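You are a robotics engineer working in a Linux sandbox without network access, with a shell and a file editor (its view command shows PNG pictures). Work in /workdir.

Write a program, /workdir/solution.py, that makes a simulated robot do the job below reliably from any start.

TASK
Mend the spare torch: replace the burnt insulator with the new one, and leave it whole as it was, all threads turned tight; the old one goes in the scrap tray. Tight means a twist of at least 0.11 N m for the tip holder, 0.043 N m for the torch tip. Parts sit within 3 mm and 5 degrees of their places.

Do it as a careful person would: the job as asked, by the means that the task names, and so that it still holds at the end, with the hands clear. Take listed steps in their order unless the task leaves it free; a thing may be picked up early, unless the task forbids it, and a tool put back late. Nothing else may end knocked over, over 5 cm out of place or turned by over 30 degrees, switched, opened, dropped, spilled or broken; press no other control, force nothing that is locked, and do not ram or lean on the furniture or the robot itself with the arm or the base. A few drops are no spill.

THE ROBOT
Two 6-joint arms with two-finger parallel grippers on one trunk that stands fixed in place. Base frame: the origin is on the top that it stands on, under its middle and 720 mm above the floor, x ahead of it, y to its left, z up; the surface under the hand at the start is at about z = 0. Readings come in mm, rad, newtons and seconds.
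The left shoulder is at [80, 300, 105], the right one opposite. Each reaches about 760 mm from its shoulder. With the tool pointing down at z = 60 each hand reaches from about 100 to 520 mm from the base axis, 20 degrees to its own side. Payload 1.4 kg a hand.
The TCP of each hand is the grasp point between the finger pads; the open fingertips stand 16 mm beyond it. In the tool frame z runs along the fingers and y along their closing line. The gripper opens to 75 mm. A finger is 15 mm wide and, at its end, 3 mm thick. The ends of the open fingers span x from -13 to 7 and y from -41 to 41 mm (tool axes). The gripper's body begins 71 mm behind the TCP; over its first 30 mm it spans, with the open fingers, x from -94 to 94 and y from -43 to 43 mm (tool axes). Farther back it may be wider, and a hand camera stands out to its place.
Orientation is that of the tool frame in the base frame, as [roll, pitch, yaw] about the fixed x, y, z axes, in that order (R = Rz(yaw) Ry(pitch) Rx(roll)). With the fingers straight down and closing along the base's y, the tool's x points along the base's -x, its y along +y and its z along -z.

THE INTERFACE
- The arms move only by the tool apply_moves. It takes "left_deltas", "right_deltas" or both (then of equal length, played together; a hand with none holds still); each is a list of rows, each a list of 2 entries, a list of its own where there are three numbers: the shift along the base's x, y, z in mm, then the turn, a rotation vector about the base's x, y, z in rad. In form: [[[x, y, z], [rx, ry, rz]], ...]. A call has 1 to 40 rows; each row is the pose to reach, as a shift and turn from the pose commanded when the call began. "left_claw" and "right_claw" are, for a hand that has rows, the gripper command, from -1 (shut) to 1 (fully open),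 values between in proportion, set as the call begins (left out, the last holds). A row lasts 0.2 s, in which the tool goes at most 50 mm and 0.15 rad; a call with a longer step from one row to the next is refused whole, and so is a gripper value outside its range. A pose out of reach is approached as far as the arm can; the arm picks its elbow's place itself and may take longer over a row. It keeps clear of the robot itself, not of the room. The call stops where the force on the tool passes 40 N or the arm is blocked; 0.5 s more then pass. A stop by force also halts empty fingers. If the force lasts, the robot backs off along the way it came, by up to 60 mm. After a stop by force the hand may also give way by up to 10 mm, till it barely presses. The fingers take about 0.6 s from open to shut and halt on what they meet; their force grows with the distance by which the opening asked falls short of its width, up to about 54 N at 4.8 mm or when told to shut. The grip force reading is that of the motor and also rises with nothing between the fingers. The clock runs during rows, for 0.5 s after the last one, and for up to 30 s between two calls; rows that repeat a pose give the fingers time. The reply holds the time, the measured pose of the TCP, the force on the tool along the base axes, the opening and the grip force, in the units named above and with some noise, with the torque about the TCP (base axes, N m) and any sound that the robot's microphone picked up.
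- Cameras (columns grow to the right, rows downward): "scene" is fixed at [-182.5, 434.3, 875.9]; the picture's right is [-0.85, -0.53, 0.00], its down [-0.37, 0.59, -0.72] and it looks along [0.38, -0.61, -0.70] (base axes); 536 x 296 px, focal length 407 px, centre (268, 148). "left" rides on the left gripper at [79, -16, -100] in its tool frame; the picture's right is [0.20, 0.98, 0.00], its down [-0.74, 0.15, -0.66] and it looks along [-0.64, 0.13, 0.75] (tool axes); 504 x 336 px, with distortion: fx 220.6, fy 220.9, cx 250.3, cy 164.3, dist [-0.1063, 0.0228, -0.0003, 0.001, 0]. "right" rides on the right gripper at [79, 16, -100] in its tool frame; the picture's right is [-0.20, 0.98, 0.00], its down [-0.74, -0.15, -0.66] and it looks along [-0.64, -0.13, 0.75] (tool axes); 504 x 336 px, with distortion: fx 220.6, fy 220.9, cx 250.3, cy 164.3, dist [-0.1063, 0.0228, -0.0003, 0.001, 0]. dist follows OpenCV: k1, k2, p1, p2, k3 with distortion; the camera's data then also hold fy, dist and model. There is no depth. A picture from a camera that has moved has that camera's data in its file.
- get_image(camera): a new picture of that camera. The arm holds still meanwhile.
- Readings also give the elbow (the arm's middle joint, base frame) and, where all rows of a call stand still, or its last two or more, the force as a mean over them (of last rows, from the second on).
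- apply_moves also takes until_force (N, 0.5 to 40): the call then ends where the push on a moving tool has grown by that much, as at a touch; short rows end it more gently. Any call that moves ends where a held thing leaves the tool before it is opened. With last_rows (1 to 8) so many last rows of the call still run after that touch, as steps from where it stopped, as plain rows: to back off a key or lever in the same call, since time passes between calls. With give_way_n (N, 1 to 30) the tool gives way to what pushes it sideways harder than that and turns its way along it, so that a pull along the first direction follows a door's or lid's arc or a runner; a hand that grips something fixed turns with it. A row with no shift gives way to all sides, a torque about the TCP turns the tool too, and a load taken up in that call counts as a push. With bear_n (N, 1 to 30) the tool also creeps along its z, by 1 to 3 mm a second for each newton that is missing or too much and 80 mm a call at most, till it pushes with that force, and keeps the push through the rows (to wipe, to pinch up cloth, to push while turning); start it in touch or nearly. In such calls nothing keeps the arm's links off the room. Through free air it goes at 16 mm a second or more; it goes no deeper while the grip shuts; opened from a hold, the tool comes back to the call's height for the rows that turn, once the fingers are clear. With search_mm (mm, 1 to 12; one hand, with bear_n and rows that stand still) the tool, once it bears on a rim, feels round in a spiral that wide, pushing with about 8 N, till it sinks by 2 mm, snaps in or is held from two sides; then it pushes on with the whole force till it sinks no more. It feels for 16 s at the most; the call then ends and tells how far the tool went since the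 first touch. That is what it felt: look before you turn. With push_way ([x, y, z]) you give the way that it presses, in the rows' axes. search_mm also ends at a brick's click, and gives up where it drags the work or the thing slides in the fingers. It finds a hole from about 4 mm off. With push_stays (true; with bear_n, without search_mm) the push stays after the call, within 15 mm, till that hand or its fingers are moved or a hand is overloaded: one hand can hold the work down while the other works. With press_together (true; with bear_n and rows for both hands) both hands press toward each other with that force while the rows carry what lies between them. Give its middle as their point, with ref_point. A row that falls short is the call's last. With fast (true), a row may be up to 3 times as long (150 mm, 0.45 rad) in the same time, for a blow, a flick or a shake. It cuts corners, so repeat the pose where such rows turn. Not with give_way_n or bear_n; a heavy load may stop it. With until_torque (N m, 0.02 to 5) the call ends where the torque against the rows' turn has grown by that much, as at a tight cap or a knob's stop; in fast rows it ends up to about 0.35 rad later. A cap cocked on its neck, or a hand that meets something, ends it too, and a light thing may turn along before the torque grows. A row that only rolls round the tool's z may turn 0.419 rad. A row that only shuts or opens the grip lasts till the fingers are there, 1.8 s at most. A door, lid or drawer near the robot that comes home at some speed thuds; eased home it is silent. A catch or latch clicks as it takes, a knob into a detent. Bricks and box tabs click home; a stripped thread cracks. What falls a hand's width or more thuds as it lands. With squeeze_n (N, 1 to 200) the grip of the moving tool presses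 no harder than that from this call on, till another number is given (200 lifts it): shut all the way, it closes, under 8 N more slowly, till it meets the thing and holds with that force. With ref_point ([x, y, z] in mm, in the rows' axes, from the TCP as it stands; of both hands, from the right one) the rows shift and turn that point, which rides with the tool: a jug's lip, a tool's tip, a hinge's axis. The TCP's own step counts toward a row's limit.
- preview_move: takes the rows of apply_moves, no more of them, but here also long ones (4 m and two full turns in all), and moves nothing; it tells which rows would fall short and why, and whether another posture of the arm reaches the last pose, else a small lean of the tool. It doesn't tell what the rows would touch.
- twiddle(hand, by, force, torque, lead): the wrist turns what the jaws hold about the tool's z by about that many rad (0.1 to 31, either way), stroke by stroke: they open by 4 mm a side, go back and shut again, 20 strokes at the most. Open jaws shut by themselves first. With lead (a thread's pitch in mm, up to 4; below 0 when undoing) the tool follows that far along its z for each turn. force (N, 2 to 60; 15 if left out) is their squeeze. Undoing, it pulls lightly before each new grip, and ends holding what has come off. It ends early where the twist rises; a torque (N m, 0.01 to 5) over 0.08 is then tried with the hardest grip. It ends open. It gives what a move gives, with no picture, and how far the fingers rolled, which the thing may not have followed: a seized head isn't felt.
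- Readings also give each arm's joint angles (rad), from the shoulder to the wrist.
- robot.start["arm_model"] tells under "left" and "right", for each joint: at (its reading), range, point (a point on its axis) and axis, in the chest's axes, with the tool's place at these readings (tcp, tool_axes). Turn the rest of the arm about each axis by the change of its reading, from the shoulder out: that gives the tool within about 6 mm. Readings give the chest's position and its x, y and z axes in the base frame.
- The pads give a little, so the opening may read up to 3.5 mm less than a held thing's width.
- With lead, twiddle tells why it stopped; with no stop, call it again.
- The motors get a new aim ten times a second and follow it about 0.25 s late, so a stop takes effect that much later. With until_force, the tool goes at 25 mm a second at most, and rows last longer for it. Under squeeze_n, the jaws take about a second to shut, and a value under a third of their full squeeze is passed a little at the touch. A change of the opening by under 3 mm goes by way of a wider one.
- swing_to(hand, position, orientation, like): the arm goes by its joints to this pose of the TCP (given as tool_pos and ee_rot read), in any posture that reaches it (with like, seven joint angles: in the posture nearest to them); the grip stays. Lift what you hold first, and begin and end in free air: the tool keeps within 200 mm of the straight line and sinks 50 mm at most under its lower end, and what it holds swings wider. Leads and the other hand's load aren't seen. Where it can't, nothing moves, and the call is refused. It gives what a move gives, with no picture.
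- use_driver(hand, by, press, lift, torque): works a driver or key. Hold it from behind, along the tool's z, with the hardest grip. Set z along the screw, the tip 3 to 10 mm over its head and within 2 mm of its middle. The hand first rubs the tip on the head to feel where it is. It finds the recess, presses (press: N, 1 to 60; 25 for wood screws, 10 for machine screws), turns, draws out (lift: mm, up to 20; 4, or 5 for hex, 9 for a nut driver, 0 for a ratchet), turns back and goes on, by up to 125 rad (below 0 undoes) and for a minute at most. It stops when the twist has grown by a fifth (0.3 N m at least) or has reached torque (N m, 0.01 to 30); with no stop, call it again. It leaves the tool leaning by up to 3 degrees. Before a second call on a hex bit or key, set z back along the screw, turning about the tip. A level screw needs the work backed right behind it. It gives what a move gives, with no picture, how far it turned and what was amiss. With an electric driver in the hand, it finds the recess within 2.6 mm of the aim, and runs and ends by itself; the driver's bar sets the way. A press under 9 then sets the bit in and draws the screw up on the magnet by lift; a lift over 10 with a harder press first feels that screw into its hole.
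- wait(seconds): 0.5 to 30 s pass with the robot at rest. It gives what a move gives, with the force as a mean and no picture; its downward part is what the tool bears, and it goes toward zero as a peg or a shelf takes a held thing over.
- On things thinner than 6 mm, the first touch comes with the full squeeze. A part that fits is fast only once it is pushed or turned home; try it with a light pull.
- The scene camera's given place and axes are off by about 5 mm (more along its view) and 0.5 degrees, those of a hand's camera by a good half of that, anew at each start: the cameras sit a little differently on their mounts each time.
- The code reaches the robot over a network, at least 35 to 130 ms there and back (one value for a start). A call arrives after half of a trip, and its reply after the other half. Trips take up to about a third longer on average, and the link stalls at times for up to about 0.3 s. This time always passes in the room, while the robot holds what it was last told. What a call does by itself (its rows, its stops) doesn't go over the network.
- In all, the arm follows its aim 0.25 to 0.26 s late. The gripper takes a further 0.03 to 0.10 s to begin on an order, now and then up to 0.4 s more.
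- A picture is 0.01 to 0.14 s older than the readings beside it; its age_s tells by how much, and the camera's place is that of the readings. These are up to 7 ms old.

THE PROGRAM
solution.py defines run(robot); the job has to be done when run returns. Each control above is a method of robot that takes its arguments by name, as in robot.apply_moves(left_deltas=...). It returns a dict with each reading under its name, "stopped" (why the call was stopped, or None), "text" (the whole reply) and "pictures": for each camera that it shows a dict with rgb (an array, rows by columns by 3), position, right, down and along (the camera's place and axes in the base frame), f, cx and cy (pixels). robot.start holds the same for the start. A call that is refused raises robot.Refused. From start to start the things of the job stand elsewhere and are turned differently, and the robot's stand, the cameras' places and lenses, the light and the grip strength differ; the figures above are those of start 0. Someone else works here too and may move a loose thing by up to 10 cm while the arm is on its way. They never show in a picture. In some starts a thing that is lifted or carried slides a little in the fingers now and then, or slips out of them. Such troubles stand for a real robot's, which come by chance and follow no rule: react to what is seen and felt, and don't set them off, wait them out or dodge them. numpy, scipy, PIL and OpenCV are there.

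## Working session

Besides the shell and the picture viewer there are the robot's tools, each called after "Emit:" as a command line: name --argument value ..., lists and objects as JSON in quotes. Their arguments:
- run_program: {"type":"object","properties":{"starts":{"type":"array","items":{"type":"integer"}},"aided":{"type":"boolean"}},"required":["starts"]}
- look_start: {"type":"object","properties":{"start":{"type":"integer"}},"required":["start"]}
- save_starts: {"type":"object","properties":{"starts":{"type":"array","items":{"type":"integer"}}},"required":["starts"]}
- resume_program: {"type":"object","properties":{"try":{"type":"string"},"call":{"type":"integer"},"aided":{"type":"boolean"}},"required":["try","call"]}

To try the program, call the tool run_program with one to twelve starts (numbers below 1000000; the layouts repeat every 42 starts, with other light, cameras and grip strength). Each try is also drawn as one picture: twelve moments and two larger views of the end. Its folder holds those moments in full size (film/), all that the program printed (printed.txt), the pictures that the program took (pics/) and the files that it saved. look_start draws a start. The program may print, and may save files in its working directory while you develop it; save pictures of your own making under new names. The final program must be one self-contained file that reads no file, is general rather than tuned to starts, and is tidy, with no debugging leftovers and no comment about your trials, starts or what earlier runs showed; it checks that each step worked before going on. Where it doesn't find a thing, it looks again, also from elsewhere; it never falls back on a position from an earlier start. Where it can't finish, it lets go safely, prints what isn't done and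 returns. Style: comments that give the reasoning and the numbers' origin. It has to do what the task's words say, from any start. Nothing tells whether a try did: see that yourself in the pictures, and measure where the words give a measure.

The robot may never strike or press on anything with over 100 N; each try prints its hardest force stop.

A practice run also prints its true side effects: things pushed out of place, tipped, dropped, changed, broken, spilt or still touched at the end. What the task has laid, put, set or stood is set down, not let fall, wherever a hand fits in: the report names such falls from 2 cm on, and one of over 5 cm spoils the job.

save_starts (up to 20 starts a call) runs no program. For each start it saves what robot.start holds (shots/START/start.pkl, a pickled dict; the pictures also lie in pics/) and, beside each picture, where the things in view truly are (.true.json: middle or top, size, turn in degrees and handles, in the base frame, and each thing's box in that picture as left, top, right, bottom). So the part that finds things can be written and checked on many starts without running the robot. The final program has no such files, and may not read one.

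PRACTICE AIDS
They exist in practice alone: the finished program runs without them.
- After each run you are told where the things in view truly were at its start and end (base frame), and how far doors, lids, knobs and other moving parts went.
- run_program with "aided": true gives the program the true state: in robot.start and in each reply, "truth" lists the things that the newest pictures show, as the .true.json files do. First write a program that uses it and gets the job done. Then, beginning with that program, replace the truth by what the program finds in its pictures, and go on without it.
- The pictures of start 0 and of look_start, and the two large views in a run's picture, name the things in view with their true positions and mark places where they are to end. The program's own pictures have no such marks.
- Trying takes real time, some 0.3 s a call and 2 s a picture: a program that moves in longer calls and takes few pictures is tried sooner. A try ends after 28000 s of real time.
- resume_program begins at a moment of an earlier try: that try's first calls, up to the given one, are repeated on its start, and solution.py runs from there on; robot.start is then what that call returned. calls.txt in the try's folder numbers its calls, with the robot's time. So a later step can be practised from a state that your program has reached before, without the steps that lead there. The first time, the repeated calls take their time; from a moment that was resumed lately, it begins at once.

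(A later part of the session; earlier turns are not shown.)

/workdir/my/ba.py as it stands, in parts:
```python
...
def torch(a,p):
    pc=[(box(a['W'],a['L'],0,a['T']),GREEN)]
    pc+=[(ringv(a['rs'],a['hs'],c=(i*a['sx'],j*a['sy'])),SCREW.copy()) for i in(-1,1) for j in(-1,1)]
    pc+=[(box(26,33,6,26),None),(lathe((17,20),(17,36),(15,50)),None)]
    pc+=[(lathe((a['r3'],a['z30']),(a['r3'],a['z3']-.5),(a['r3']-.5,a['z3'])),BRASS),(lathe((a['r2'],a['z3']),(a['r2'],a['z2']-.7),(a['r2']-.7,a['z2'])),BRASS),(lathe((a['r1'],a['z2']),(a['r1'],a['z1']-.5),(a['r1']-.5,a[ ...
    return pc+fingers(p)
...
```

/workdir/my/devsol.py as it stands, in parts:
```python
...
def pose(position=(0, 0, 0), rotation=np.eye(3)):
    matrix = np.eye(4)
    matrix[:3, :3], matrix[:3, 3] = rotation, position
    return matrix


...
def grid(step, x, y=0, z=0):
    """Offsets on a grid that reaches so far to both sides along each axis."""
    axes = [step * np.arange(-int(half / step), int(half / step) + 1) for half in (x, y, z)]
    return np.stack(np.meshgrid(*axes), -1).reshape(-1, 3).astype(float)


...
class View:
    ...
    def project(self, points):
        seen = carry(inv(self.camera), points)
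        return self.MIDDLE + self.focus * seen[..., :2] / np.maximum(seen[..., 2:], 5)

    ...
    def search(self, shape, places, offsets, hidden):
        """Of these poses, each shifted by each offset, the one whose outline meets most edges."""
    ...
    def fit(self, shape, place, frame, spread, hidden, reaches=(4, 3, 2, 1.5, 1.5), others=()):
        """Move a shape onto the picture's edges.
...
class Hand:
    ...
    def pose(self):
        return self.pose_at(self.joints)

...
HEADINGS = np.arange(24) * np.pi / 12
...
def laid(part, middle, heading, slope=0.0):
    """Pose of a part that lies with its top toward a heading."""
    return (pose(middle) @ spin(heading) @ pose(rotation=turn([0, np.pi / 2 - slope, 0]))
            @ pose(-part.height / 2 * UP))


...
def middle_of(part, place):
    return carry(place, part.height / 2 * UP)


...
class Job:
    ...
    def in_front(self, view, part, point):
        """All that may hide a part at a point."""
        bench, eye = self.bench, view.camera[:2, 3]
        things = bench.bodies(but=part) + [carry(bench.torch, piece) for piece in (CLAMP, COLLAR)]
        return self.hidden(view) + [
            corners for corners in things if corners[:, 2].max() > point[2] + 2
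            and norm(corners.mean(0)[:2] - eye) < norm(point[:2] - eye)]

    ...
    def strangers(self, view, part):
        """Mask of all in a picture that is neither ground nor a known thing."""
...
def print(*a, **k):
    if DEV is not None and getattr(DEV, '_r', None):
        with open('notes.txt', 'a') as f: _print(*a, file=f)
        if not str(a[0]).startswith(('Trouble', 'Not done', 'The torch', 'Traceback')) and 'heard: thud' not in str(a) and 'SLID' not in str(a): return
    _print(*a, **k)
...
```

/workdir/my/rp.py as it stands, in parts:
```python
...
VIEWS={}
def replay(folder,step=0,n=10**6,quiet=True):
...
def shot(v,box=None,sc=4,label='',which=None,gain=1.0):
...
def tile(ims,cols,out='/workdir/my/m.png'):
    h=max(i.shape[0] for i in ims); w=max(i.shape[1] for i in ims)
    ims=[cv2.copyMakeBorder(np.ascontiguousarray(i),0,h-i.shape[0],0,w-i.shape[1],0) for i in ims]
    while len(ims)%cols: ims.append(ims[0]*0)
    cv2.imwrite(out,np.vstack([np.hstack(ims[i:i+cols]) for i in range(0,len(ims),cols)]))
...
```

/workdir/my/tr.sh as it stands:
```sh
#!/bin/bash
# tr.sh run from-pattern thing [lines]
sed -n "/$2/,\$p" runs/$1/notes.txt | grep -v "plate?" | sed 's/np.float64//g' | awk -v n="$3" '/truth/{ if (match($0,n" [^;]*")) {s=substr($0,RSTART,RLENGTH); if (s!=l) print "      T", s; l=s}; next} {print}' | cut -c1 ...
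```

Emit:
run_program --starts '[168,169,170,171,174,178,179,188]' --aided true

```text
start 168: the program ran to its end; ended at 2356 s after 909 calls; force stops 0; side effects: none; picture: runs/045_start168/film.png
truly, at the start (base frame, mm): new insulator middle [201.0, -18.0, 6.0], turned 84.0 degrees; torch nozzle middle [215.0, -155.0, 94.0], turned -90.0 degrees; scrap tray top [299.0, -83.0, 4.0], turned -68.0 degrees; leaflet middle [532.0, -235.0, 133.0], turned -91.0 degrees; scrap tray middle [299.0, -83.0, 14.0], turned -68.0 degrees
truly, at the end (base frame, mm): new insulator middle [201.0, -18.0, 6.0], turned 84.0 degrees; gas diffuser middle [215.0, -155.0, 83.0], turned -90.0 degrees; tip holder middle [215.0, -155.0, 103.0], turned -90.0 degrees; torch tip middle [215.0, -155.0, 123.0], turned -90.0 degrees; torch nozzle middle [-83.0, 93.0, 15.0], turned -47.0 degrees; burnt insulator middle [215.0, -155.0, 68.0], turned -90.0 degrees; scrap tray middle [299.0, -83.0, 14.0], turned -68.0 degrees; leaflet middle [532.0, -235.0, 133.0], turned -91.0 degrees
[  37] ['heard: thud']
Trouble: DROP nozzle 13 3.6
Trouble in taking the nozzle off: the nozzle was not found.
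Trouble in taking the nozzle off: the nozzle was not found.
Trouble in taking the nozzle off: the nozzle was not found.
Trouble in taking the nozzle off: the nozzle was not found.
Trouble in taking the nozzle off: the nozzle was not found.
Trouble in taking the nozzle off: the nozzle was not found.
Trouble in taking the nozzle off: the nozzle was not found.
Not done: taking the nozzle off, taking the tip holder off, taking the gas diffuser off

start 169: the program ran to its end; ended at 1242 s after 604 calls; force stops 0; side effects: none; picture: runs/045_start169/film.png
truly, at the start (base frame, mm): new insulator middle [131.0, -25.0, 6.0], turned 23.0 degrees; torch nozzle middle [215.0, -55.0, 94.0], turned -90.0 degrees; scrap tray top [192.0, 93.0, 4.0], turned -9.0 degrees; leaflet middle [500.0, -84.0, 133.0], turned -105.0 degrees; scrap tray middle [192.0, 93.0, 14.0], turned -9.0 degrees
truly, at the end (base frame, mm): new insulator middle [48.0, -16.0, 6.0], turned 37.0 degrees; gas diffuser middle [114.0, -95.0, 9.0], turned -52.0 degrees; tip holder middle [282.0, -170.0, 11.0], turned -141.0 degrees; torch tip middle [282.0, -170.0, 31.0], turned -141.0 degrees; torch nozzle middle [317.0, -61.0, 44.0], turned 19.0 degrees; burnt insulator middle [215.0, -55.0, 68.0], turned -90.0 degrees; scrap tray top [191.0, 95.0, 4.0], turned -10.0 degrees; scrap tray middle [191.0, 95.0, 14.0], turned -10.0 degrees; leaflet middle [500.0, -84.0, 133.0], turned -105.0 degrees
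[  39] ['heard: thud']
Trouble: DROP nozzle 45 2.2
Trouble:  true [-118.   12.   15.] tilt 90 found [-117.28    7.56   14.45] 90
Trouble in taking the nozzle off: the fingers did not get hold of the nozzle.
Trouble in taking the nozzle off: the right hand was stopped (out of reach).
[ 164]   SLID
Trouble-free: fetched nozzle
[ 305] ['heard: thud']
Trouble: DROP tip holder 10 3.2
Trouble:  true [-41.  -4.  17.] tilt 114 found [  0.     0.   101.71] 0
Trouble in taking the tip holder off: the fingers did not get hold of the tip holder.
Trouble-free: fetched tip holder
Trouble: DROP tip holder 17 6.0
Trouble:  true [ 54. -79.   9.] tilt 90 found [ 56.51 -76.65   9.2 ] 90
Trouble-free: fetched tip holder
[ 532] ['heard: thud, thud']
Trouble: DROP gas diffuser 47 5.1
Trouble:  true [ 15. -95.  11.] tilt 90 found [ 18.07 -94.85  10.5 ] 90
Trouble-free: fetched gas diffuser
The torch is mended.

start 170: the program ran to its end; ended at 2042 s after 805 calls; force stops 0; side effects: none; picture: runs/045_start170/film.png
truly, at the start (base frame, mm): new insulator middle [229.0, 47.0, 6.0], turned -36.0 degrees; torch nozzle middle [215.0, -105.0, 94.0], turned -90.0 degrees; scrap tray top [128.0, 2.0, 4.0], turned -94.0 degrees; leaflet middle [560.0, -157.0, 133.0], turned -96.0 degrees; scrap tray middle [128.0, 2.0, 14.0], turned -94.0 degrees
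truly, at the end (base frame, mm): new insulator middle [229.0, 47.0, 6.0], turned -36.0 degrees; gas diffuser middle [215.0, -105.0, 83.0], turned -90.0 degrees; tip holder middle [215.0, -105.0, 103.0], turned -90.0 degrees; torch tip middle [215.0, -105.0, 123.0], turned -90.0 degrees; torch nozzle middle [657.0, 395.0, 15.0], turned -139.0 degrees; burnt insulator middle [215.0, -105.0, 68.0], turned -90.0 degrees; scrap tray top [128.0, 2.0, 4.0], turned -94.0 degrees; scrap tray middle [128.0, 2.0, 14.0], turned -94.0 degrees
[  37] ['heard: thud']
Trouble: DROP nozzle 28 0.9
Trouble in taking the nozzle off: the nozzle was not found.
Trouble in taking the nozzle off: the nozzle was not found.
Trouble in taking the nozzle off: the nozzle was not found.
Trouble in taking the nozzle off: the nozzle was not found.
Trouble in taking the nozzle off: the nozzle was not found.
Trouble in taking the nozzle off: the nozzle was not found.
Trouble in taking the nozzle off: the nozzle was not found.
Not done: taking the nozzle off, taking the tip holder off, taking the gas diffuser off

start 171: the program ran to its end; ended at 1755 s after 702 calls; force stops 2, the hardest at 47 N; side effects: none; picture: runs/045_start171/film.png
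truly, at the start (base frame, mm): new insulator middle [120.0, -74.0, 6.0], turned 41.0 degrees; torch nozzle middle [215.0, -155.0, 94.0], turned -90.0 degrees; scrap tray middle [270.0, 85.0, 14.0], turned -90.0 degrees; leaflet middle [524.0, -80.0, 133.0], turned -104.0 degrees
truly, at the end (base frame, mm): new insulator middle [120.0, -74.0, 6.0], turned 41.0 degrees; gas diffuser middle [215.0, -155.0, 83.0], turned -90.0 degrees; tip holder middle [215.0, -155.0, 103.0], turned -90.0 degrees; torch tip middle [215.0, -155.0, 123.0], turned -90.0 degrees; torch nozzle middle [434.0, 509.0, 15.0], turned 88.0 degrees; scrap tray top [270.0, 85.0, 4.0], turned -90.0 degrees; scrap tray middle [270.0, 85.0, 14.0], turned -90.0 degrees
Trouble: DROP nozzle 13 1.5
Trouble:  true [219. 664.  15.] tilt 90 found [ 0.    0.   92.68] 0
Trouble in taking the nozzle off: the fingers did not get hold of the nozzle.
Trouble in taking the nozzle off: the left hand cannot reach [141. 174. 190.].
Trouble in taking the nozzle off: the left hand cannot reach [141. 174. 190.].
Trouble in taking the nozzle off: the nozzle was not found.
Trouble in taking the nozzle off: the nozzle was not found.
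Trouble in taking the nozzle off: the nozzle was not found.
Trouble in taking the nozzle off: the left hand was stopped (out of reach).
Not done: taking the nozzle off, taking the tip holder off, taking the gas diffuser off

start 174: the program ran to its end; ended at 968 s after 474 calls; force stops 0; side effects: none; picture: runs/045_start174/film.png
truly, at the start (base frame, mm): new insulator middle [319.0, 75.0, 6.0], turned -176.0 degrees; torch nozzle middle [215.0, -55.0, 94.0], turned -90.0 degrees; scrap tray top [270.0, 185.0, 4.0], turned -90.0 degrees; scrap tray middle [270.0, 185.0, 14.0], turned -90.0 degrees; leaflet middle [541.0, 43.0, 133.0], turned -71.0 degrees
truly, at the end (base frame, mm): new insulator middle [319.0, 75.0, 6.0], turned -176.0 degrees; gas diffuser middle [291.0, -250.0, 9.0], turned 101.0 degrees; tip holder middle [142.0, 11.0, 11.0], turned -14.0 degrees; torch tip middle [142.0, 11.0, 31.0], turned -14.0 degrees; torch nozzle middle [313.0, -128.0, 44.0], turned 19.0 degrees; burnt insulator middle [215.0, -55.0, 68.0], turned -91.0 degrees; scrap tray top [270.0, 185.0, 4.0], turned -90.0 degrees; scrap tray middle [270.0, 185.0, 14.0], turned -90.0 degrees; leaflet middle [541.0, 43.0, 133.0], turned -71.0 degrees
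[  44] ['heard: thud']
Trouble: DROP nozzle 42 5.9
Trouble:  true [ 94. -12.  15.] tilt 90 found [ 93.62 -17.19  14.45] 90
Trouble in taking the nozzle off: the right hand was stopped (stopped in row 10 (right hand): the held thing left the tool; the commanded pose is now the measured one).
[  77]   SLID
Trouble-free: fetched nozzle
Trouble: DROP tip holder 23 2.5
Trouble:  true [-57.  33.   9.] tilt 90 found [-55.58  35.82   9.2 ] 90
Trouble in taking the tip holder off: the right hand was stopped (stopped in row 10 (right hand): the held thing left the tool; the commanded pose is now the measured one).
Trouble in taking the tip holder off: the tip holder is not where it was.
Trouble-free: fetched tip holder
Trouble in taking the tip holder off: the right hand was stopped (stopped in row 7 (right hand): the held thing left the tool; the commanded pose is now the measured one).
Trouble in taking the tip holder off: the tip holder is not where it was.
[ 380]   SLID
Trouble-free: fetched tip holder
[ 441] ['heard: thud']
Trouble: DROP gas diffuser 48 3.7
Trouble:  true [-39. -28.  17.] tilt 0 found [-40.06 -25.95  16.57] 0
Trouble-free: fetched gas diffuser
The torch is mended.

start 178: the program ran to its end; ended at 773 s after 369 calls; force stops 0; side effects: none; picture: runs/045_start178/film.png
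truly, at the start (base frame, mm): new insulator middle [211.0, 44.0, 6.0], turned 98.0 degrees; torch nozzle middle [215.0, -55.0, 94.0], turned -90.0 degrees; scrap tray top [228.0, 169.0, 4.0], turned 145.0 degrees; scrap tray middle [228.0, 169.0, 14.0], turned 145.0 degrees; leaflet middle [453.0, -51.0, 133.0], turned -96.0 degrees
truly, at the end (base frame, mm): new insulator middle [211.0, 44.0, 6.0], turned 98.0 degrees; gas diffuser middle [215.0, -55.0, 83.0], turned -90.0 degrees; tip holder middle [215.0, -55.0, 103.0], turned -90.0 degrees; torch tip middle [215.0, -55.0, 123.0], turned -90.0 degrees; torch nozzle middle [255.0, -203.0, 15.0], turned 1.0 degrees; burnt insulator middle [215.0, -55.0, 68.0], turned -90.0 degrees; scrap tray top [228.0, 169.0, 4.0], turned 145.0 degrees; scrap tray middle [228.0, 169.0, 14.0], turned 145.0 degrees
[  34]   SLID
[  38] ['heard: thud, thud']
Trouble: DROP nozzle 24 4.6
Trouble:  true [  -3. -129.   28.] tilt 89 found [   1.35 -123.57   14.45] 90
Trouble in taking the nozzle off: the fingers did not get hold of the nozzle.
Trouble in taking the nozzle off: the nozzle is not where it was.
Trouble in taking the nozzle off: the nozzle is not where it was.
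Trouble in taking the nozzle off: the nozzle is not where it was.
Trouble in taking the nozzle off: the nozzle is not where it was.
Trouble in taking the nozzle off: the fingers could not be set round the nozzle.
Trouble in taking the nozzle off: the nozzle is not where it was.
Not done: taking the nozzle off, taking the tip holder off, taking the gas diffuser off

start 179: the program ran to its end; ended at 2939 s after 1090 calls; force stops 0; side effects: none; picture: runs/045_start179/film.png
truly, at the start (base frame, mm): new insulator middle [233.0, -248.0, 6.0], turned 27.0 degrees; torch nozzle middle [215.0, -155.0, 94.0], turned -90.0 degrees; scrap tray top [193.0, 67.0, 4.0], turned 79.0 degrees; leaflet middle [450.0, -252.0, 133.0], turned -93.0 degrees; scrap tray middle [193.0, 67.0, 14.0], turned 79.0 degrees
truly, at the end (base frame, mm): gas diffuser middle [215.0, -155.0, 83.0], turned -90.0 degrees; tip holder middle [215.0, -155.0, 103.0], turned -90.0 degrees; torch tip middle [215.0, -155.0, 123.0], turned -90.0 degrees; torch nozzle middle [106.0, -256.0, 15.0], turned 19.0 degrees; burnt insulator middle [215.0, -155.0, 68.0], turned -90.0 degrees; scrap tray top [193.0, 67.0, 4.0], turned 79.0 degrees; leaflet middle [450.0, -252.0, 133.0], turned -93.0 degrees; scrap tray middle [193.0, 67.0, 14.0], turned 79.0 degrees
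[  38] ['heard: thud']
Trouble: DROP nozzle 46 4.9
Trouble in taking the nozzle off: the nozzle was not found.
Trouble in taking the nozzle off: the nozzle was not found.
Trouble in taking the nozzle off: the nozzle was not found.
Trouble in taking the nozzle off: the nozzle was not found.
Trouble in taking the nozzle off: the nozzle was not found.
Trouble in taking the nozzle off: the nozzle was not found.
Trouble in taking the nozzle off: the nozzle was not found.
Not done: taking the nozzle off, taking the tip holder off, taking the gas diffuser off

start 188: the program ran to its end; ended at 1975 s after 878 calls; force stops 0; side effects: none; picture: runs/045_start188/film.png
truly, at the start (base frame, mm): new insulator middle [248.0, -30.0, 6.0], turned 74.0 degrees; torch nozzle middle [165.0, -105.0, 94.0], turned -90.0 degrees; scrap tray top [220.0, 135.0, 4.0], turned -90.0 degrees; scrap tray middle [220.0, 135.0, 14.0], turned -90.0 degrees; leaflet middle [540.0, -27.0, 133.0], turned -94.0 degrees
truly, at the end (base frame, mm): new insulator middle [248.0, -30.0, 6.0], turned 74.0 degrees; tip holder middle [176.0, 56.0, 9.0], turned -2.0 degrees; torch tip middle [175.0, 37.0, 9.0], turned -2.0 degrees; scrap tray top [220.0, 135.0, 4.0], turned -90.0 degrees; scrap tray middle [220.0, 135.0, 14.0], turned -90.0 degrees
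Trouble: DROP nozzle 22 0.4
Trouble:  true [134.  47.  15.] tilt 90 found [136.4   44.58  14.45] 90
Trouble-free: fetched nozzle
Trouble: DROP tip holder 29 1.6
Trouble in taking the tip holder off: the tip holder was not found.
Trouble in taking the tip holder off: the tip holder was not found.
Trouble in taking the tip holder off: the right hand was stopped (stopped in row 10 (right hand): the held thing left the tool; the commanded pose is now the measured one).
Trouble in taking the tip holder off: the tip holder was not found.
Trouble in taking the tip holder off: the tip holder was not found.
Trouble in taking the tip holder off: the tip holder was not found.
Trouble in taking the tip holder off: the tip holder was not found.
Not done: taking the tip holder off, taking the gas diffuser off
```

```bash
cd /workdir; my/tr.sh 045_start188 "DROP tip holder" "tip holder" 700 | grep -vE "  seen|  go |trunk\?" | grep -vE "match.* 0\.([0-3][0-9]|4[0-4]) " | cut -c1-130 | head -70
```

```text
Trouble: DROP tip holder 29 1.6
[ 162] FIND tip holder
      T tip holder [173.0, 54.0, 9.0] tilt 90
[ 163] travel [-46.75 -57.88 160.  ] clear 15 at 133.39 160.00 8
[ 178]   match tip holder  [345.38 -51.26  23.  ] 0.46 39
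[ 178]   match tip holder lying [391.08 -30.76   9.2 ] 0.47 30
[ 178]   match tip holder lying [ -6.75 -38.57  25.3 ] 0.49 76
[ 178]   match tip holder lying [ -3.35 -30.27  15.39] 0.49 75
[ 178]   match tip holder  [-14.29 -36.86  49.  ] 0.47 73
[ 178]   match tip holder lying [ -6.5  -47.64  35.2 ] 0.46 82
[ 179] travel [-14.29 -36.86  91.  ] clear 9 at 191.09 116.00 5
[ 182] travel [-14.29 -36.86  91.  ] clear 9 at 130.59 130.59 18
[ 185] travel [-14.29 -36.86  91.  ] clear 15 at 131.00 131.00 18
[ 187]   match tip holder lying [447.07 -62.55   9.2 ] 0.46 50
[ 187]   triangulated tip holder [ -4.59 -39.09  22.22] [-0.9  -0.18  0.4 ] 0.13 228
[ 187]   triangulated tip holder [-15.6  -36.82  53.8 ] [0. 0. 1.] 0.11 315
[ 187]   triangulated tip holder [ -4.44 -48.16  35.74] [ 0.96  0.27 -0.09] 0.12 323
[ 187] travel [-34.24 -65.24 160.  ] clear 9 at 117.17 160.00 33
[ 201] travel [-62.17 -50.85 160.  ] clear 15 at 190.47 160.00 6
[ 206] mount [  82.91  -11.54 -105.76] 0.52 109
[ 208] mount [  80.19  -12.43 -101.66] 0.84 114
[ 222]   match tip holder lying [ 17.1 130.9   9.2] 0.73 52
[ 222]   match tip holder lying [110.19 220.83   9.2 ] 0.51 59
[ 222]   match tip holder  [ -77.26 -222.04   23.  ] 0.48 31
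[ 222]   match tip holder lying [ 65.98 296.7   13.2 ] 0.51 92
[ 222] travel [-54.52 272.76 160.  ] clear 15 at 190.04 160.00 4
[ 226] travel [ 17.1 130.9  91. ] clear 9 at 188.36 116.00 32
[ 229]   match tip holder lying [  7.98 150.28   9.2 ] 0.49 93
[ 230] travel [ 17.1 130.9  91. ] clear 9 at 116.00 116.00 15
[ 232] travel [-58.58 -52.3  160.  ] clear 9 at 114.95 160.00 16
[ 236] travel [ 65.98 296.7   91.  ] clear 9 at 190.48 116.00 22
[ 239] travel [ 65.98 296.7   91.  ] clear 9 at 114.19 114.19 14
[ 242] travel [110.19 220.83  91.  ] clear 9 at 114.63 114.63 14
[ 244]   match tip holder lying [287.46 110.38   9.2 ] 0.55 62
[ 245] travel [110.19 220.83  91.  ] clear 9 at 116.00 116.00 15
[ 247] travel [ -1.13 313.52 160.  ] clear 9 at 114.30 160.00 15
[ 260]   match tip holder lying [ 10.44 146.41   9.2 ] 0.82 68
[ 260]   match tip holder lying [  -0.22 -139.3     9.2 ] 0.46 83
[ 260] travel [-62.17 269.54 160.  ] clear 15 at 190.08 160.00 6
[ 264] travel [ -62.58 -102.39  140.  ] clear 15 at 187.62 140.00 31
[ 266] travel [-20.86 -34.13 140.  ] clear 15 at 139.94 140.00 7
[ 268]   on torch tip holder [ 0.05 -0.08 95.5 ] 0.24 107
[ 268]   on torch tip holder [ 0.17 -0.17 89.75] 0.24 103
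Trouble in taking the tip holder off: the tip holder was not found.
[ 270] FIND tip holder
[ 271] travel [-37.26 -63.31 160.  ] clear 15 at 139.46 160.00 3
[ 286]   match tip holder lying [-71.28 326.9    9.2 ] 0.54 28
[ 286]   match tip holder  [345.93 -49.99  23.  ] 0.46 39
[ 286]   match tip holder lying [389.75 -30.71   9.2 ] 0.47 30
[ 286]   match tip holder lying [-18.35 -38.81  25.3 ] 0.46 76
[ 286]   match tip holder lying [ -3.45 -30.17  15.39] 0.46 76
[ 286]   match tip holder  [-14.31 -37.14  49.  ] 0.45 73
[ 287] travel [-14.31 -37.14  91.  ] clear 9 at 190.81 116.00 9
[ 290] travel [-14.31 -37.14  91.  ] clear 9 at 131.00 131.00 23
[ 293] travel [-14.31 -37.14  91.  ] clear 9 at 130.77 130.77 18
[ 295]   match tip holder  [  7.97 145.7   23.  ] 0.52 64
[ 295]   match tip holder lying [ 11.16 160.49   9.2 ] 0.50 54
[ 295]   match tip holder lying [ 441.27 -127.23    9.2 ] 0.59 49
[ 295]   triangulated tip holder [-14.63 -36.96  51.85] [0. 0. 1.] 0.10 311
[ 295]   triangulated tip holder [-17.13 -49.23  35.76] [ 1.    0.03 -0.01] 0.19 353
[ 295] travel [-33.45 -65.77 160.  ] clear 9 at 116.52 160.00 33
[ 309]   match tip holder lying [306.18 266.2    9.2 ] 0.54 28
[ 309]   match tip holder lying [-16.82 -37.46  25.3 ] 0.46 72
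[ 309]   match tip holder lying [ 10.65 137.13   9.2 ] 0.54 24
[ 310] travel [ 10.65 137.13  91.  ] clear 9 at 221.00 221.00 16
[ 313] travel [ 10.65 137.13  91.  ] clear 9 at 116.00 116.00 15
[ 315]   match tip holder lying [ 99.06 207.78  13.2 ] 0.45 92
[ 315]   match tip holder lying [  9.65 148.81   9.2 ] 0.53 100
[ 315] travel [-61.94 -50.94 160.  ] clear 9 at 115.16 160.00 16
[ 318] travel [  7.74 493.36 160.  ] clear 15 at 189.15 160.00 3
```

```bash
cd /workdir && my/tr.sh 045_start178 "DROP nozzle" "torch nozzle" 900 | grep -vE "  seen|  go |trunk\?|travel" | grep -vE "match.* 0\.([0-2][0-9]) " | cut -c1-130 | head -110
```

```text
Trouble: DROP nozzle 24 4.6
[  41] FIND nozzle
      T torch nozzle [212.0, -184.0, 28.0] tilt 89
[  42]   match nozzle lying [-10.92 186.12  14.45] 0.31 94
[  57]   match nozzle lying [ 40.83 268.65  14.45] 0.38 60
[  57]   match nozzle lying [ 18.85 202.43  18.45] 0.50 66
[  57]   match nozzle lying [   3.92 -118.21   14.45] 0.72 121
[  57]   match nozzle lying [   6.36 -124.34   14.45] 0.65 95
[  57]   match nozzle lying [ 201.33 -107.97   14.45] 0.35 72
[  57]   match nozzle lying [ -5.56 258.1   18.45] 0.32 72
[  57]   match nozzle lying [ 17.66 202.98  14.45] 0.47 87
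[  57]   match nozzle lying [   2.81 -117.88   14.45] 0.58 113
[  57]   match nozzle  [ -15.24 -146.37   44.  ] 0.32 68
[  57]   match nozzle lying [  -9.86 -119.31   14.45] 0.41 103
[  57]   match nozzle lying [-148.93 -122.05   14.45] 0.35 191
[  57]   match nozzle lying [  -0.04 -117.73   14.45] 0.49 144
[  57]   match nozzle lying [ 244.73 -135.01   14.45] 0.30 127
[  60]   match nozzle lying [ 40.5  265.82  14.45] 0.39 104
[  60]   match nozzle lying [190.63 -17.79  14.45] 0.47 93
[  60]   match nozzle  [ 134.85 -185.97   44.  ] 0.46 67
[  60]   match nozzle lying [ 163.19 -193.57   14.45] 0.67 61
[  60]   match nozzle lying [ 12.75 195.81  14.45] 0.36 137
[  60]   match nozzle lying [   1.35 -123.57   14.45] 0.58 177
Trouble:  true [  -3. -129.   28.] tilt 89 found [   1.35 -123.57   14.45] 90
[  60] plan nozzle ('right', (4.9), 'lean', (-1.57), 'swing', (0.7))
[  60] TAKE nozzle
[  63]   match nozzle lying [  -3.83 -123.58   14.45] 0.52 213
[  66]   match nozzle lying [  -1.78 -122.67   14.45] 0.44 239
[  66]   off by [-1.07  0.5  -0.03 -0.26  0.17  0.08]
[  68]   shut 41.00 47.30
Trouble in taking the nozzle off: the fingers did not get hold of the nozzle.
[  71] FIND nozzle
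[  72]   match nozzle lying [   2.58 -117.34   14.45] 0.50 156
[  72]   match nozzle lying [-168.27 -161.38   14.45] 0.56 135
[  75]   match nozzle lying [ 36.89 269.38  14.45] 0.40 115
[  75]   match nozzle lying [189.95 -21.02  14.45] 0.52 102
[  75]   match nozzle  [ 134.14 -186.02   44.  ] 0.48 61
[  75]   match nozzle lying [ 162.93 -193.43   14.45] 0.69 55
[  75]   match nozzle lying [ 10.51 195.49  14.45] 0.30 141
[  75]   match nozzle lying [   1.43 -123.38   14.45] 0.54 178
[  78]   match nozzle lying [ 160.57 -202.24   14.45] 0.47 85
[  78]   match nozzle lying [   0.68 -131.03   14.45] 0.50 167
[  78]   match nozzle lying [-137.5  -225.53   14.45] 0.42 135
[  93]   match nozzle lying [ 18.38 203.29  18.45] 0.48 66
[  93]   match nozzle lying [   3.65 -121.86   14.45] 0.65 124
[  93]   match nozzle  [ -35.66 -107.52   44.  ] 0.33 85
[  93]   match nozzle lying [   6.19 -124.64   14.45] 0.67 95
[  93]   match nozzle lying [ -9.65 256.48  18.45] 0.49 70
[  93]   match nozzle lying [ 17.06 201.07  14.45] 0.40 90
[  93]   match nozzle lying [   2.08 -119.96   14.45] 0.55 113
[  93]   match nozzle  [ -13.49 -137.15   44.  ] 0.39 62
[  93]   match nozzle lying [ -10.68 -118.49   14.45] 0.45 102
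[  93]   match nozzle lying [-147.08 -121.34   14.45] 0.34 187
[  93]   match nozzle lying [ 243.9  -134.5    14.45] 0.31 124
[  98] mount [ 78.03 -14.16 -99.77] 0.72 116
[ 113]   match nozzle lying [192.31 173.9   14.45] 0.41 90
[ 113]   match nozzle lying [ 51.89 242.1   18.45] 0.40 132
[ 113]   match nozzle lying [-13.7  248.13  18.45] 0.33 179
[ 116]   match nozzle lying [ -1.93 188.4   14.45] 0.39 125
[ 116]   match nozzle lying [-158.58  276.64   14.45] 0.71 121
[ 119]   match nozzle  [177.86 121.52  44.  ] 0.41 68
[ 119]   match nozzle lying [168.91 116.95  14.45] 0.43 104
[ 119]   match nozzle lying [  -2.97 -152.49   14.45] 0.76 67
[ 119]   match nozzle lying [ -7.53 204.15  18.45] 0.30 212
[ 122]   match nozzle lying [-14.73 251.14  18.45] 0.34 176
[ 122]   match nozzle lying [ -8.48 207.04  14.45] 0.34 193
[ 122]   match nozzle lying [-125.23  327.79   14.45] 0.37 167
[ 138]   match nozzle lying [ 20.74 211.1   14.45] 0.51 61
[ 138]   match nozzle lying [   3.01 -121.87   14.45] 0.43 142
[ 138]   match nozzle  [-153.25 -172.57   44.  ] 0.30 69
[ 138]   match nozzle lying [-173.92 -158.53   14.45] 0.72 74
[ 138]   match nozzle lying [   4.2  -124.95   14.45] 0.70 107
[ 138]   match nozzle lying [ 22.23 209.3   18.45] 0.61 109
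[ 138]   match nozzle lying [ -86.53 -260.4    14.45] 0.33 148
[ 138]   match nozzle lying [161.44 121.31  14.45] 0.30 70
[ 138]   match nozzle lying [ 50.52 206.02  18.45] 0.36 86
[ 138]   match nozzle lying [  9.   -23.21  30.55] 0.35 131
[ 138]   match nozzle lying [  7.44 -35.33  30.55] 0.49 107
[ 138]   match nozzle  [-25.83 -43.8   50.19] 0.30 148
[ 138]   match nozzle lying [ 13.62 -18.63  20.64] 0.52 118
[ 138]   match nozzle lying [  0.94 -32.86  40.45] 0.43 129
[ 138]   match nozzle lying [   0.61 -118.55   14.45] 0.48 122
[ 138]   match nozzle lying [ 30.42 278.45  14.45] 0.36 56
[ 138]   match nozzle lying [ 11.51 -16.95  30.55] 0.64 86
[ 138]   match nozzle lying [ 12.04 -34.26  30.54] 0.56 97
[ 138]   match nozzle  [-12.5  -43.92  50.19] 0.33 99
[ 138]   match nozzle lying [ 12.6  -30.6   20.64] 0.40 91
[ 138]   match nozzle  [-19.35 -65.9   70.  ] 0.42 110
[ 138]   match nozzle lying [  7.03 -28.61  40.45] 0.53 81
[ 138]   match nozzle lying [   1.95 -111.97   14.45] 0.56 104
[ 138]   match nozzle lying [   2.93 -120.83   14.45] 0.66 113
[ 147]   match nozzle  [-135.32  271.05   44.  ] 0.32 53
[ 147]   match nozzle lying [-156.26  299.     14.45] 0.37 59
[ 147]   match nozzle lying [ 46.15 244.35  18.45] 0.63 63
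[ 147]   match nozzle lying [ -3.18 -17.04  30.55] 0.36 213
[ 147]   match nozzle lying [ 29.83 -20.89  30.55] 0.46 161
[ 147]   match nozzle lying [-10.88 -14.41  20.64] 0.41 184
[ 147]   match nozzle lying [  4.19 -27.52  40.45] 0.42 199
[ 147]   triangulated nozzle [  1.22 -31.9   38.6 ] [0.01 1.   0.04] 0.20 524
[ 147]   triangulated nozzle [ 11.32 -15.3   28.4 ] [-0.12  0.96  0.26] 0.16 511
[ 147]   triangulated nozzle [ 12.75 -32.48  28.18] [ 0.08 -0.97 -0.24] 0.11 369
[ 147]   triangulated nozzle [  7.3  -32.66  44.79] [-0.07  0.99 -0.07] 0.18 530
[ 147]   triangulated nozzle [ 29.72 -19.5   29.77] [-0.01  0.97 -0.23] 0.25 476
[ 147]   triangulated nozzle [  1.82 -25.26  37.4 ] [0.06 1.   0.05] 0.25 524
[ 165]   match nozzle lying [  15.1  -164.2    14.45] 0.79 56
[ 165]   match nozzle lying [ 51.85 243.77  18.45] 0.42 123
[ 165]   match nozzle lying [ -4.39 231.52  18.45] 0.34 97
[ 165]   match nozzle lying [-295.88 -146.05   14.45] 0.35 99
[ 165]   match nozzle lying [   0.58 -153.48   14.45] 0.94 77
[ 165]   match nozzle lying [ -1.13 198.07  18.45] 0.51 116
```

```bash
cd /workdir && cp runs/045_start188/solution.py my/devsol.py && cat > my/t5.py <<'EOF'
import sys; sys.path.insert(0,'my')
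from rp import *
import devsol
job=replay('runs/045_start188',1,315)
devsol.note=lambda *a:None
V=dict(VIEWS); b=job.bench; p=job.holder; T=b.torch[:3,3]
ims=[]
for c in (229,232,295,312,315,260):
    v=V.get(c)
    if v is None: continue
    v.drawn=[]; p.place=None
    pt=T+[9,149,9.2]
    hid=job.in_front(v,p,pt)
    rough=v.search(p.shape,[laid(p,pt,h) for h in HEADINGS],grid(1.5,15,15),hid)
    f=v.fit(p.shape,rough,pose(middle_of(p,rough)),[3,3,0,0,0,.1],hid,(3,2,1.5,1.5))
    print(c,middle_of(p,f.pose)-T,f.pose[:3,2],round(f.share,2),f.count,v.anchored)
    uv=v.project(middle_of(p,f.pose)).astype(int); bx=(uv[0]-45,uv[1]-45,uv[0]+45,uv[1]+45)
    m=job.strangers(v,p); 
    ims+= [shot(v,bx,4,c,[0]),cv2.resize(m[bx[1]:bx[3],bx[0]:bx[2]][::-1,::-1]*255,None,fx=4,fy=4)[...,None].repeat(3,2)]
tile(ims,4)
EOF
time python my/t5.py
```

```text
229 [  7.97 150.3    9.2 ] [-0.03 -1.    0.  ] 0.49 93 False
232 [ 10.01 148.74   9.2 ] [-0.02 -1.    0.  ] 0.48 97 False
295 [ -6.  134.    9.2] [1. 0. 0.] 0.0 0 TrueTraceback (most recent call last):
  File "/workdir/my/t5.py", line 19, in <module>
    ims+= [shot(v,bx,4,c,[0]),cv2.resize(m[bx[1]:bx[3],bx[0]:bx[2]][::-1,::-1]*255,None,fx=4,fy=4)[...,None].repeat(3,2)]
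           ~~~~^^^^^^^^^^^^^^
  File "/workdir/my/rp.py", line 24, in shot
    D=v.drawn if which is None else [v.drawn[i] for i in which]
                                     ~~~~~~~^^^
IndexError: list index out of range

real	0m53.265s
user	0m51.917s
sys	0m0.957s
```

View /workdir/my/m.png

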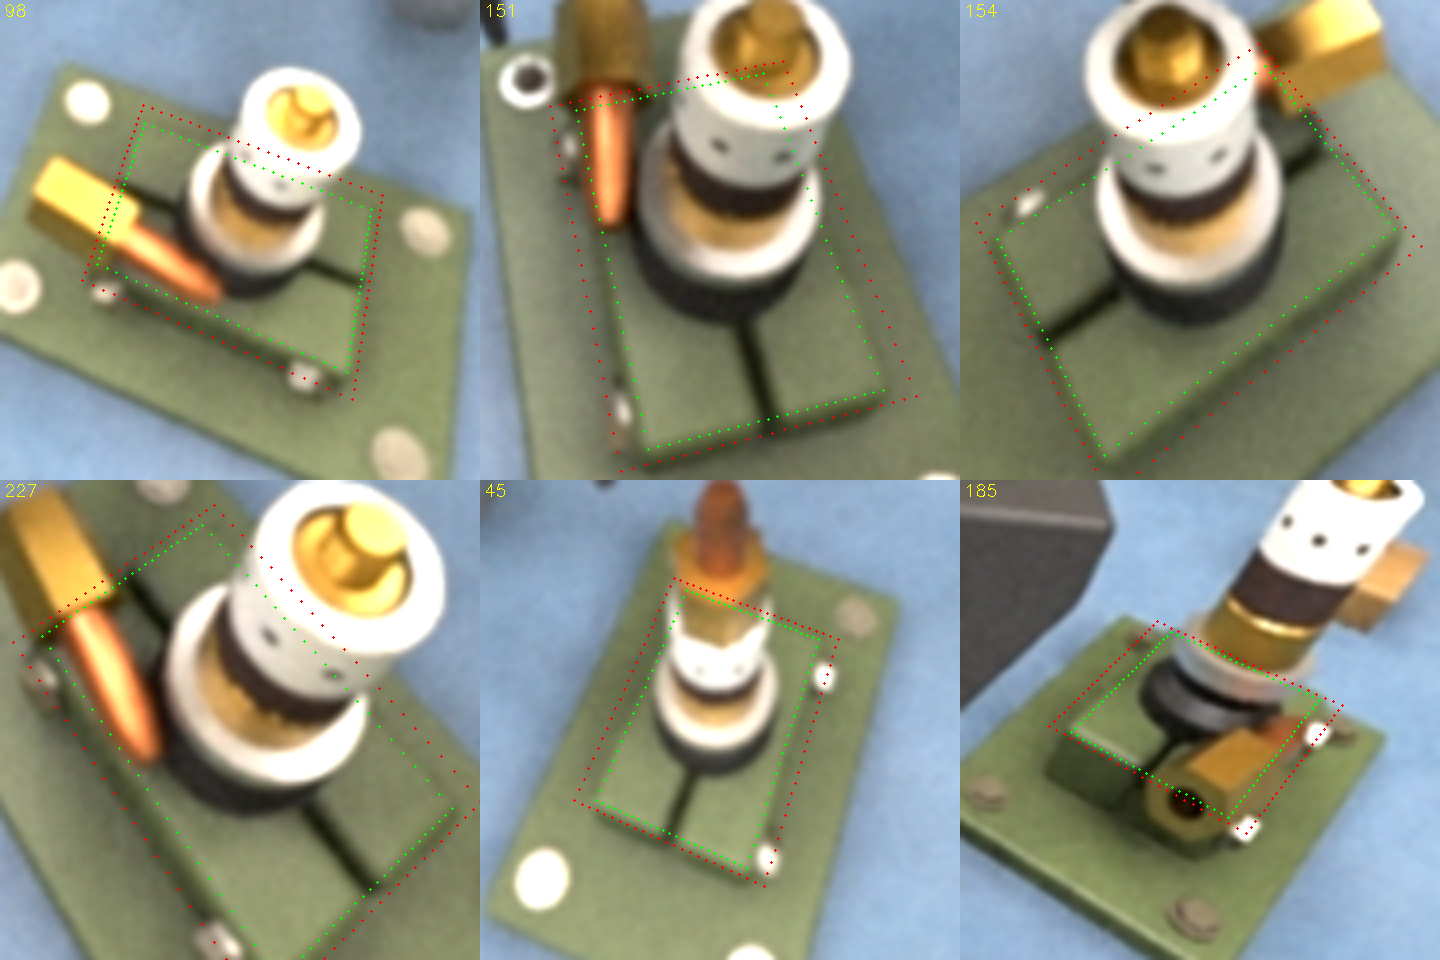

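```bash
cd /workdir && ls && wc -l src/* && grep -n "def inspect" -A70 src/e_bench.py src/f_job.py | head -150
```

```text
build.py
exp
my
pics
runs
shots
solution.py
src
src_bak1
src_bak2
src_bak3
src_bak4
src_bak5
start0
    96 src/a_head.py
   120 src/b_things.py
   192 src/c_view.py
   270 src/d_hand.py
   143 src/e_bench.py
  1146 src/f_job.py
    75 src/z_dev.py
  2042 total
src/f_job.py:398:    def inspect(self, part, point, guesses=()):
src/f_job.py-399-        """Look for a part from close above a point, where it shows how it stands or lies.
src/f_job.py-400-
src/f_job.py-401-        Beside the torch its height is not known, so there it is looked at from three sides.
src/f_job.py-402-        """
src/f_job.py-403-        def near(fits):
src/f_job.py-404-            return [fit for fit in fits if norm((middle_of(part, fit.pose) - point)[:2]) < 50]
src/f_job.py-405-
src/f_job.py-406-        def close_views(count):
src/f_job.py-407-            for hand, tool in islice(self.viewpoints(part, point), count):
src/f_job.py-408-                self.get_ready(hand)
src/f_job.py-409-                hand.open_to(part.width + SPARE_OPENING)
src/f_job.py-410-                with suppress(Trouble):
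src/f_job.py-411-                    self.travel(tool)
src/f_job.py-412-                yield self.observe()
src/f_job.py-413-
src/f_job.py-414-        if self.bench.beside_torch(point):
src/f_job.py-415-            views = list(close_views(3))
src/f_job.py-416-            guesses = near(chain(guesses, *(self.spot(view, part) for view in views)))
src/f_job.py-417-            fits = [self.triangulate(views, part, fit.pose) for fit in guesses if views]
src/f_job.py-418-            return self.settle(part, best_of(fit for fit in fits if fit.count > 90), 0.5)
src/f_job.py-419-        return any(self.settle(part, best_of(fit for fit in near(self.spot(view, part))
src/f_job.py-420-                                             if fit.count > 45), 0.55) for view in close_views(2))
src/f_job.py-421-
src/f_job.py-422-    def seek_on_torch(self, part, least):
src/f_job.py-423-        """See whether a part is on the torch: at its seat, or caught on an edge above it."""
src/f_job.py-424-        self.get_ready(self.nearest_hand(self.bench.torch))
src/f_job.py-425-        self.hand.open_to(FULLY_OPEN)
src/f_job.py-426-        view = self.visit_torch()
src/f_job.py-427-        fits = [self.fit_on_torch(view, part, rim - 1, rim + 1) for rim in part.rims]
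src/f_job.py-428-        fits = [fit for fit in fits if fit.share > 0.6] + [self.fit_near_seat(view, part)]
src/f_job.py-429-        if fits[0].share >= least:
src/f_job.py-430-            part.place = self.bench.seat(fits[0].pose[2, 3])
src/f_job.py-431-
src/f_job.py-432-    def find(self, part):
src/f_job.py-433-        """Look for a lost part: from where the hand is, then from all round, then on the torch."""
src/f_job.py-434-        def likelihood(fit):    # most likely it is where the bench used to be bare
src/f_job.py-435-            return fit.share + 0.4 * self.bench.was_bare(middle_of(part, fit.pose))
src/f_job.py-436-
src/f_job.py-437-        note('FIND', part.name)  #DEV
src/f_job.py-438-        bench = self.bench
src/f_job.py-439-        ruled_out = [(shoulder, 112) for shoulder in bench.shoulders]       # the arms' foot plates
src/f_job.py-440-        for views in chain([[self.observe()]], self.look_round()):
src/f_job.py-441-            fits = [fit for view in views for fit in self.spot(view, part)]
src/f_job.py-442-            for fit in sorted(fits, key=likelihood, reverse=True)[:16]:
src/f_job.py-443-                point = middle_of(part, fit.pose)
src/f_job.py-444-                if likelihood(fit) > 0.85 and all(norm(point - at) > by for at, by in ruled_out):
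src/f_job.py-445-                    ruled_out.append((point, 25))
src/f_job.py-446-                    plain = fit.count > 100 and not bench.beside_torch(point)
src/f_job.py-447-                    if plain and self.settle(part, fit, 0.85) or self.inspect(part, point, fits):
src/f_job.py-448-                        return
src/f_job.py-449-        if not any(bench.on_torch(outer.place) for outer in bench.parts[:bench.parts.index(part)]):
src/f_job.py-450-            self.seek_on_torch(part, 0.5)
src/f_job.py-451-        if part.place is None:
src/f_job.py-452-            raise Trouble(f'the {part.name} was not found')
src/f_job.py-453-
src/f_job.py-454-    def find_tray(self):
src/f_job.py-455-        if not any(self.spot_tray(view) for views in self.look_round() for view in views):
src/f_job.py-456-            raise Trouble('the scrap tray was not found')
src/f_job.py-457-
src/f_job.py-458-    def survey(self):
src/f_job.py-459-        """Find the torch, the tray and the new insulator."""
src/f_job.py-460-        for self.hand in self.hands[::-1]:
src/f_job.py-461-            self.hand.open_to(0)        # shut, it is 25 mm narrower on the side of the leaflet
src/f_job.py-462-            self.stow()
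src/f_job.py-463-            self.hand.open_to(FULLY_OPEN)
src/f_job.py-464-        for views in self.look_round():
src/f_job.py-465-            for view in views:
src/f_job.py-466-                if self.bench.tray is None:
src/f_job.py-467-                    self.spot_tray(view)
src/f_job.py-468-                if self.new.place is None:
```

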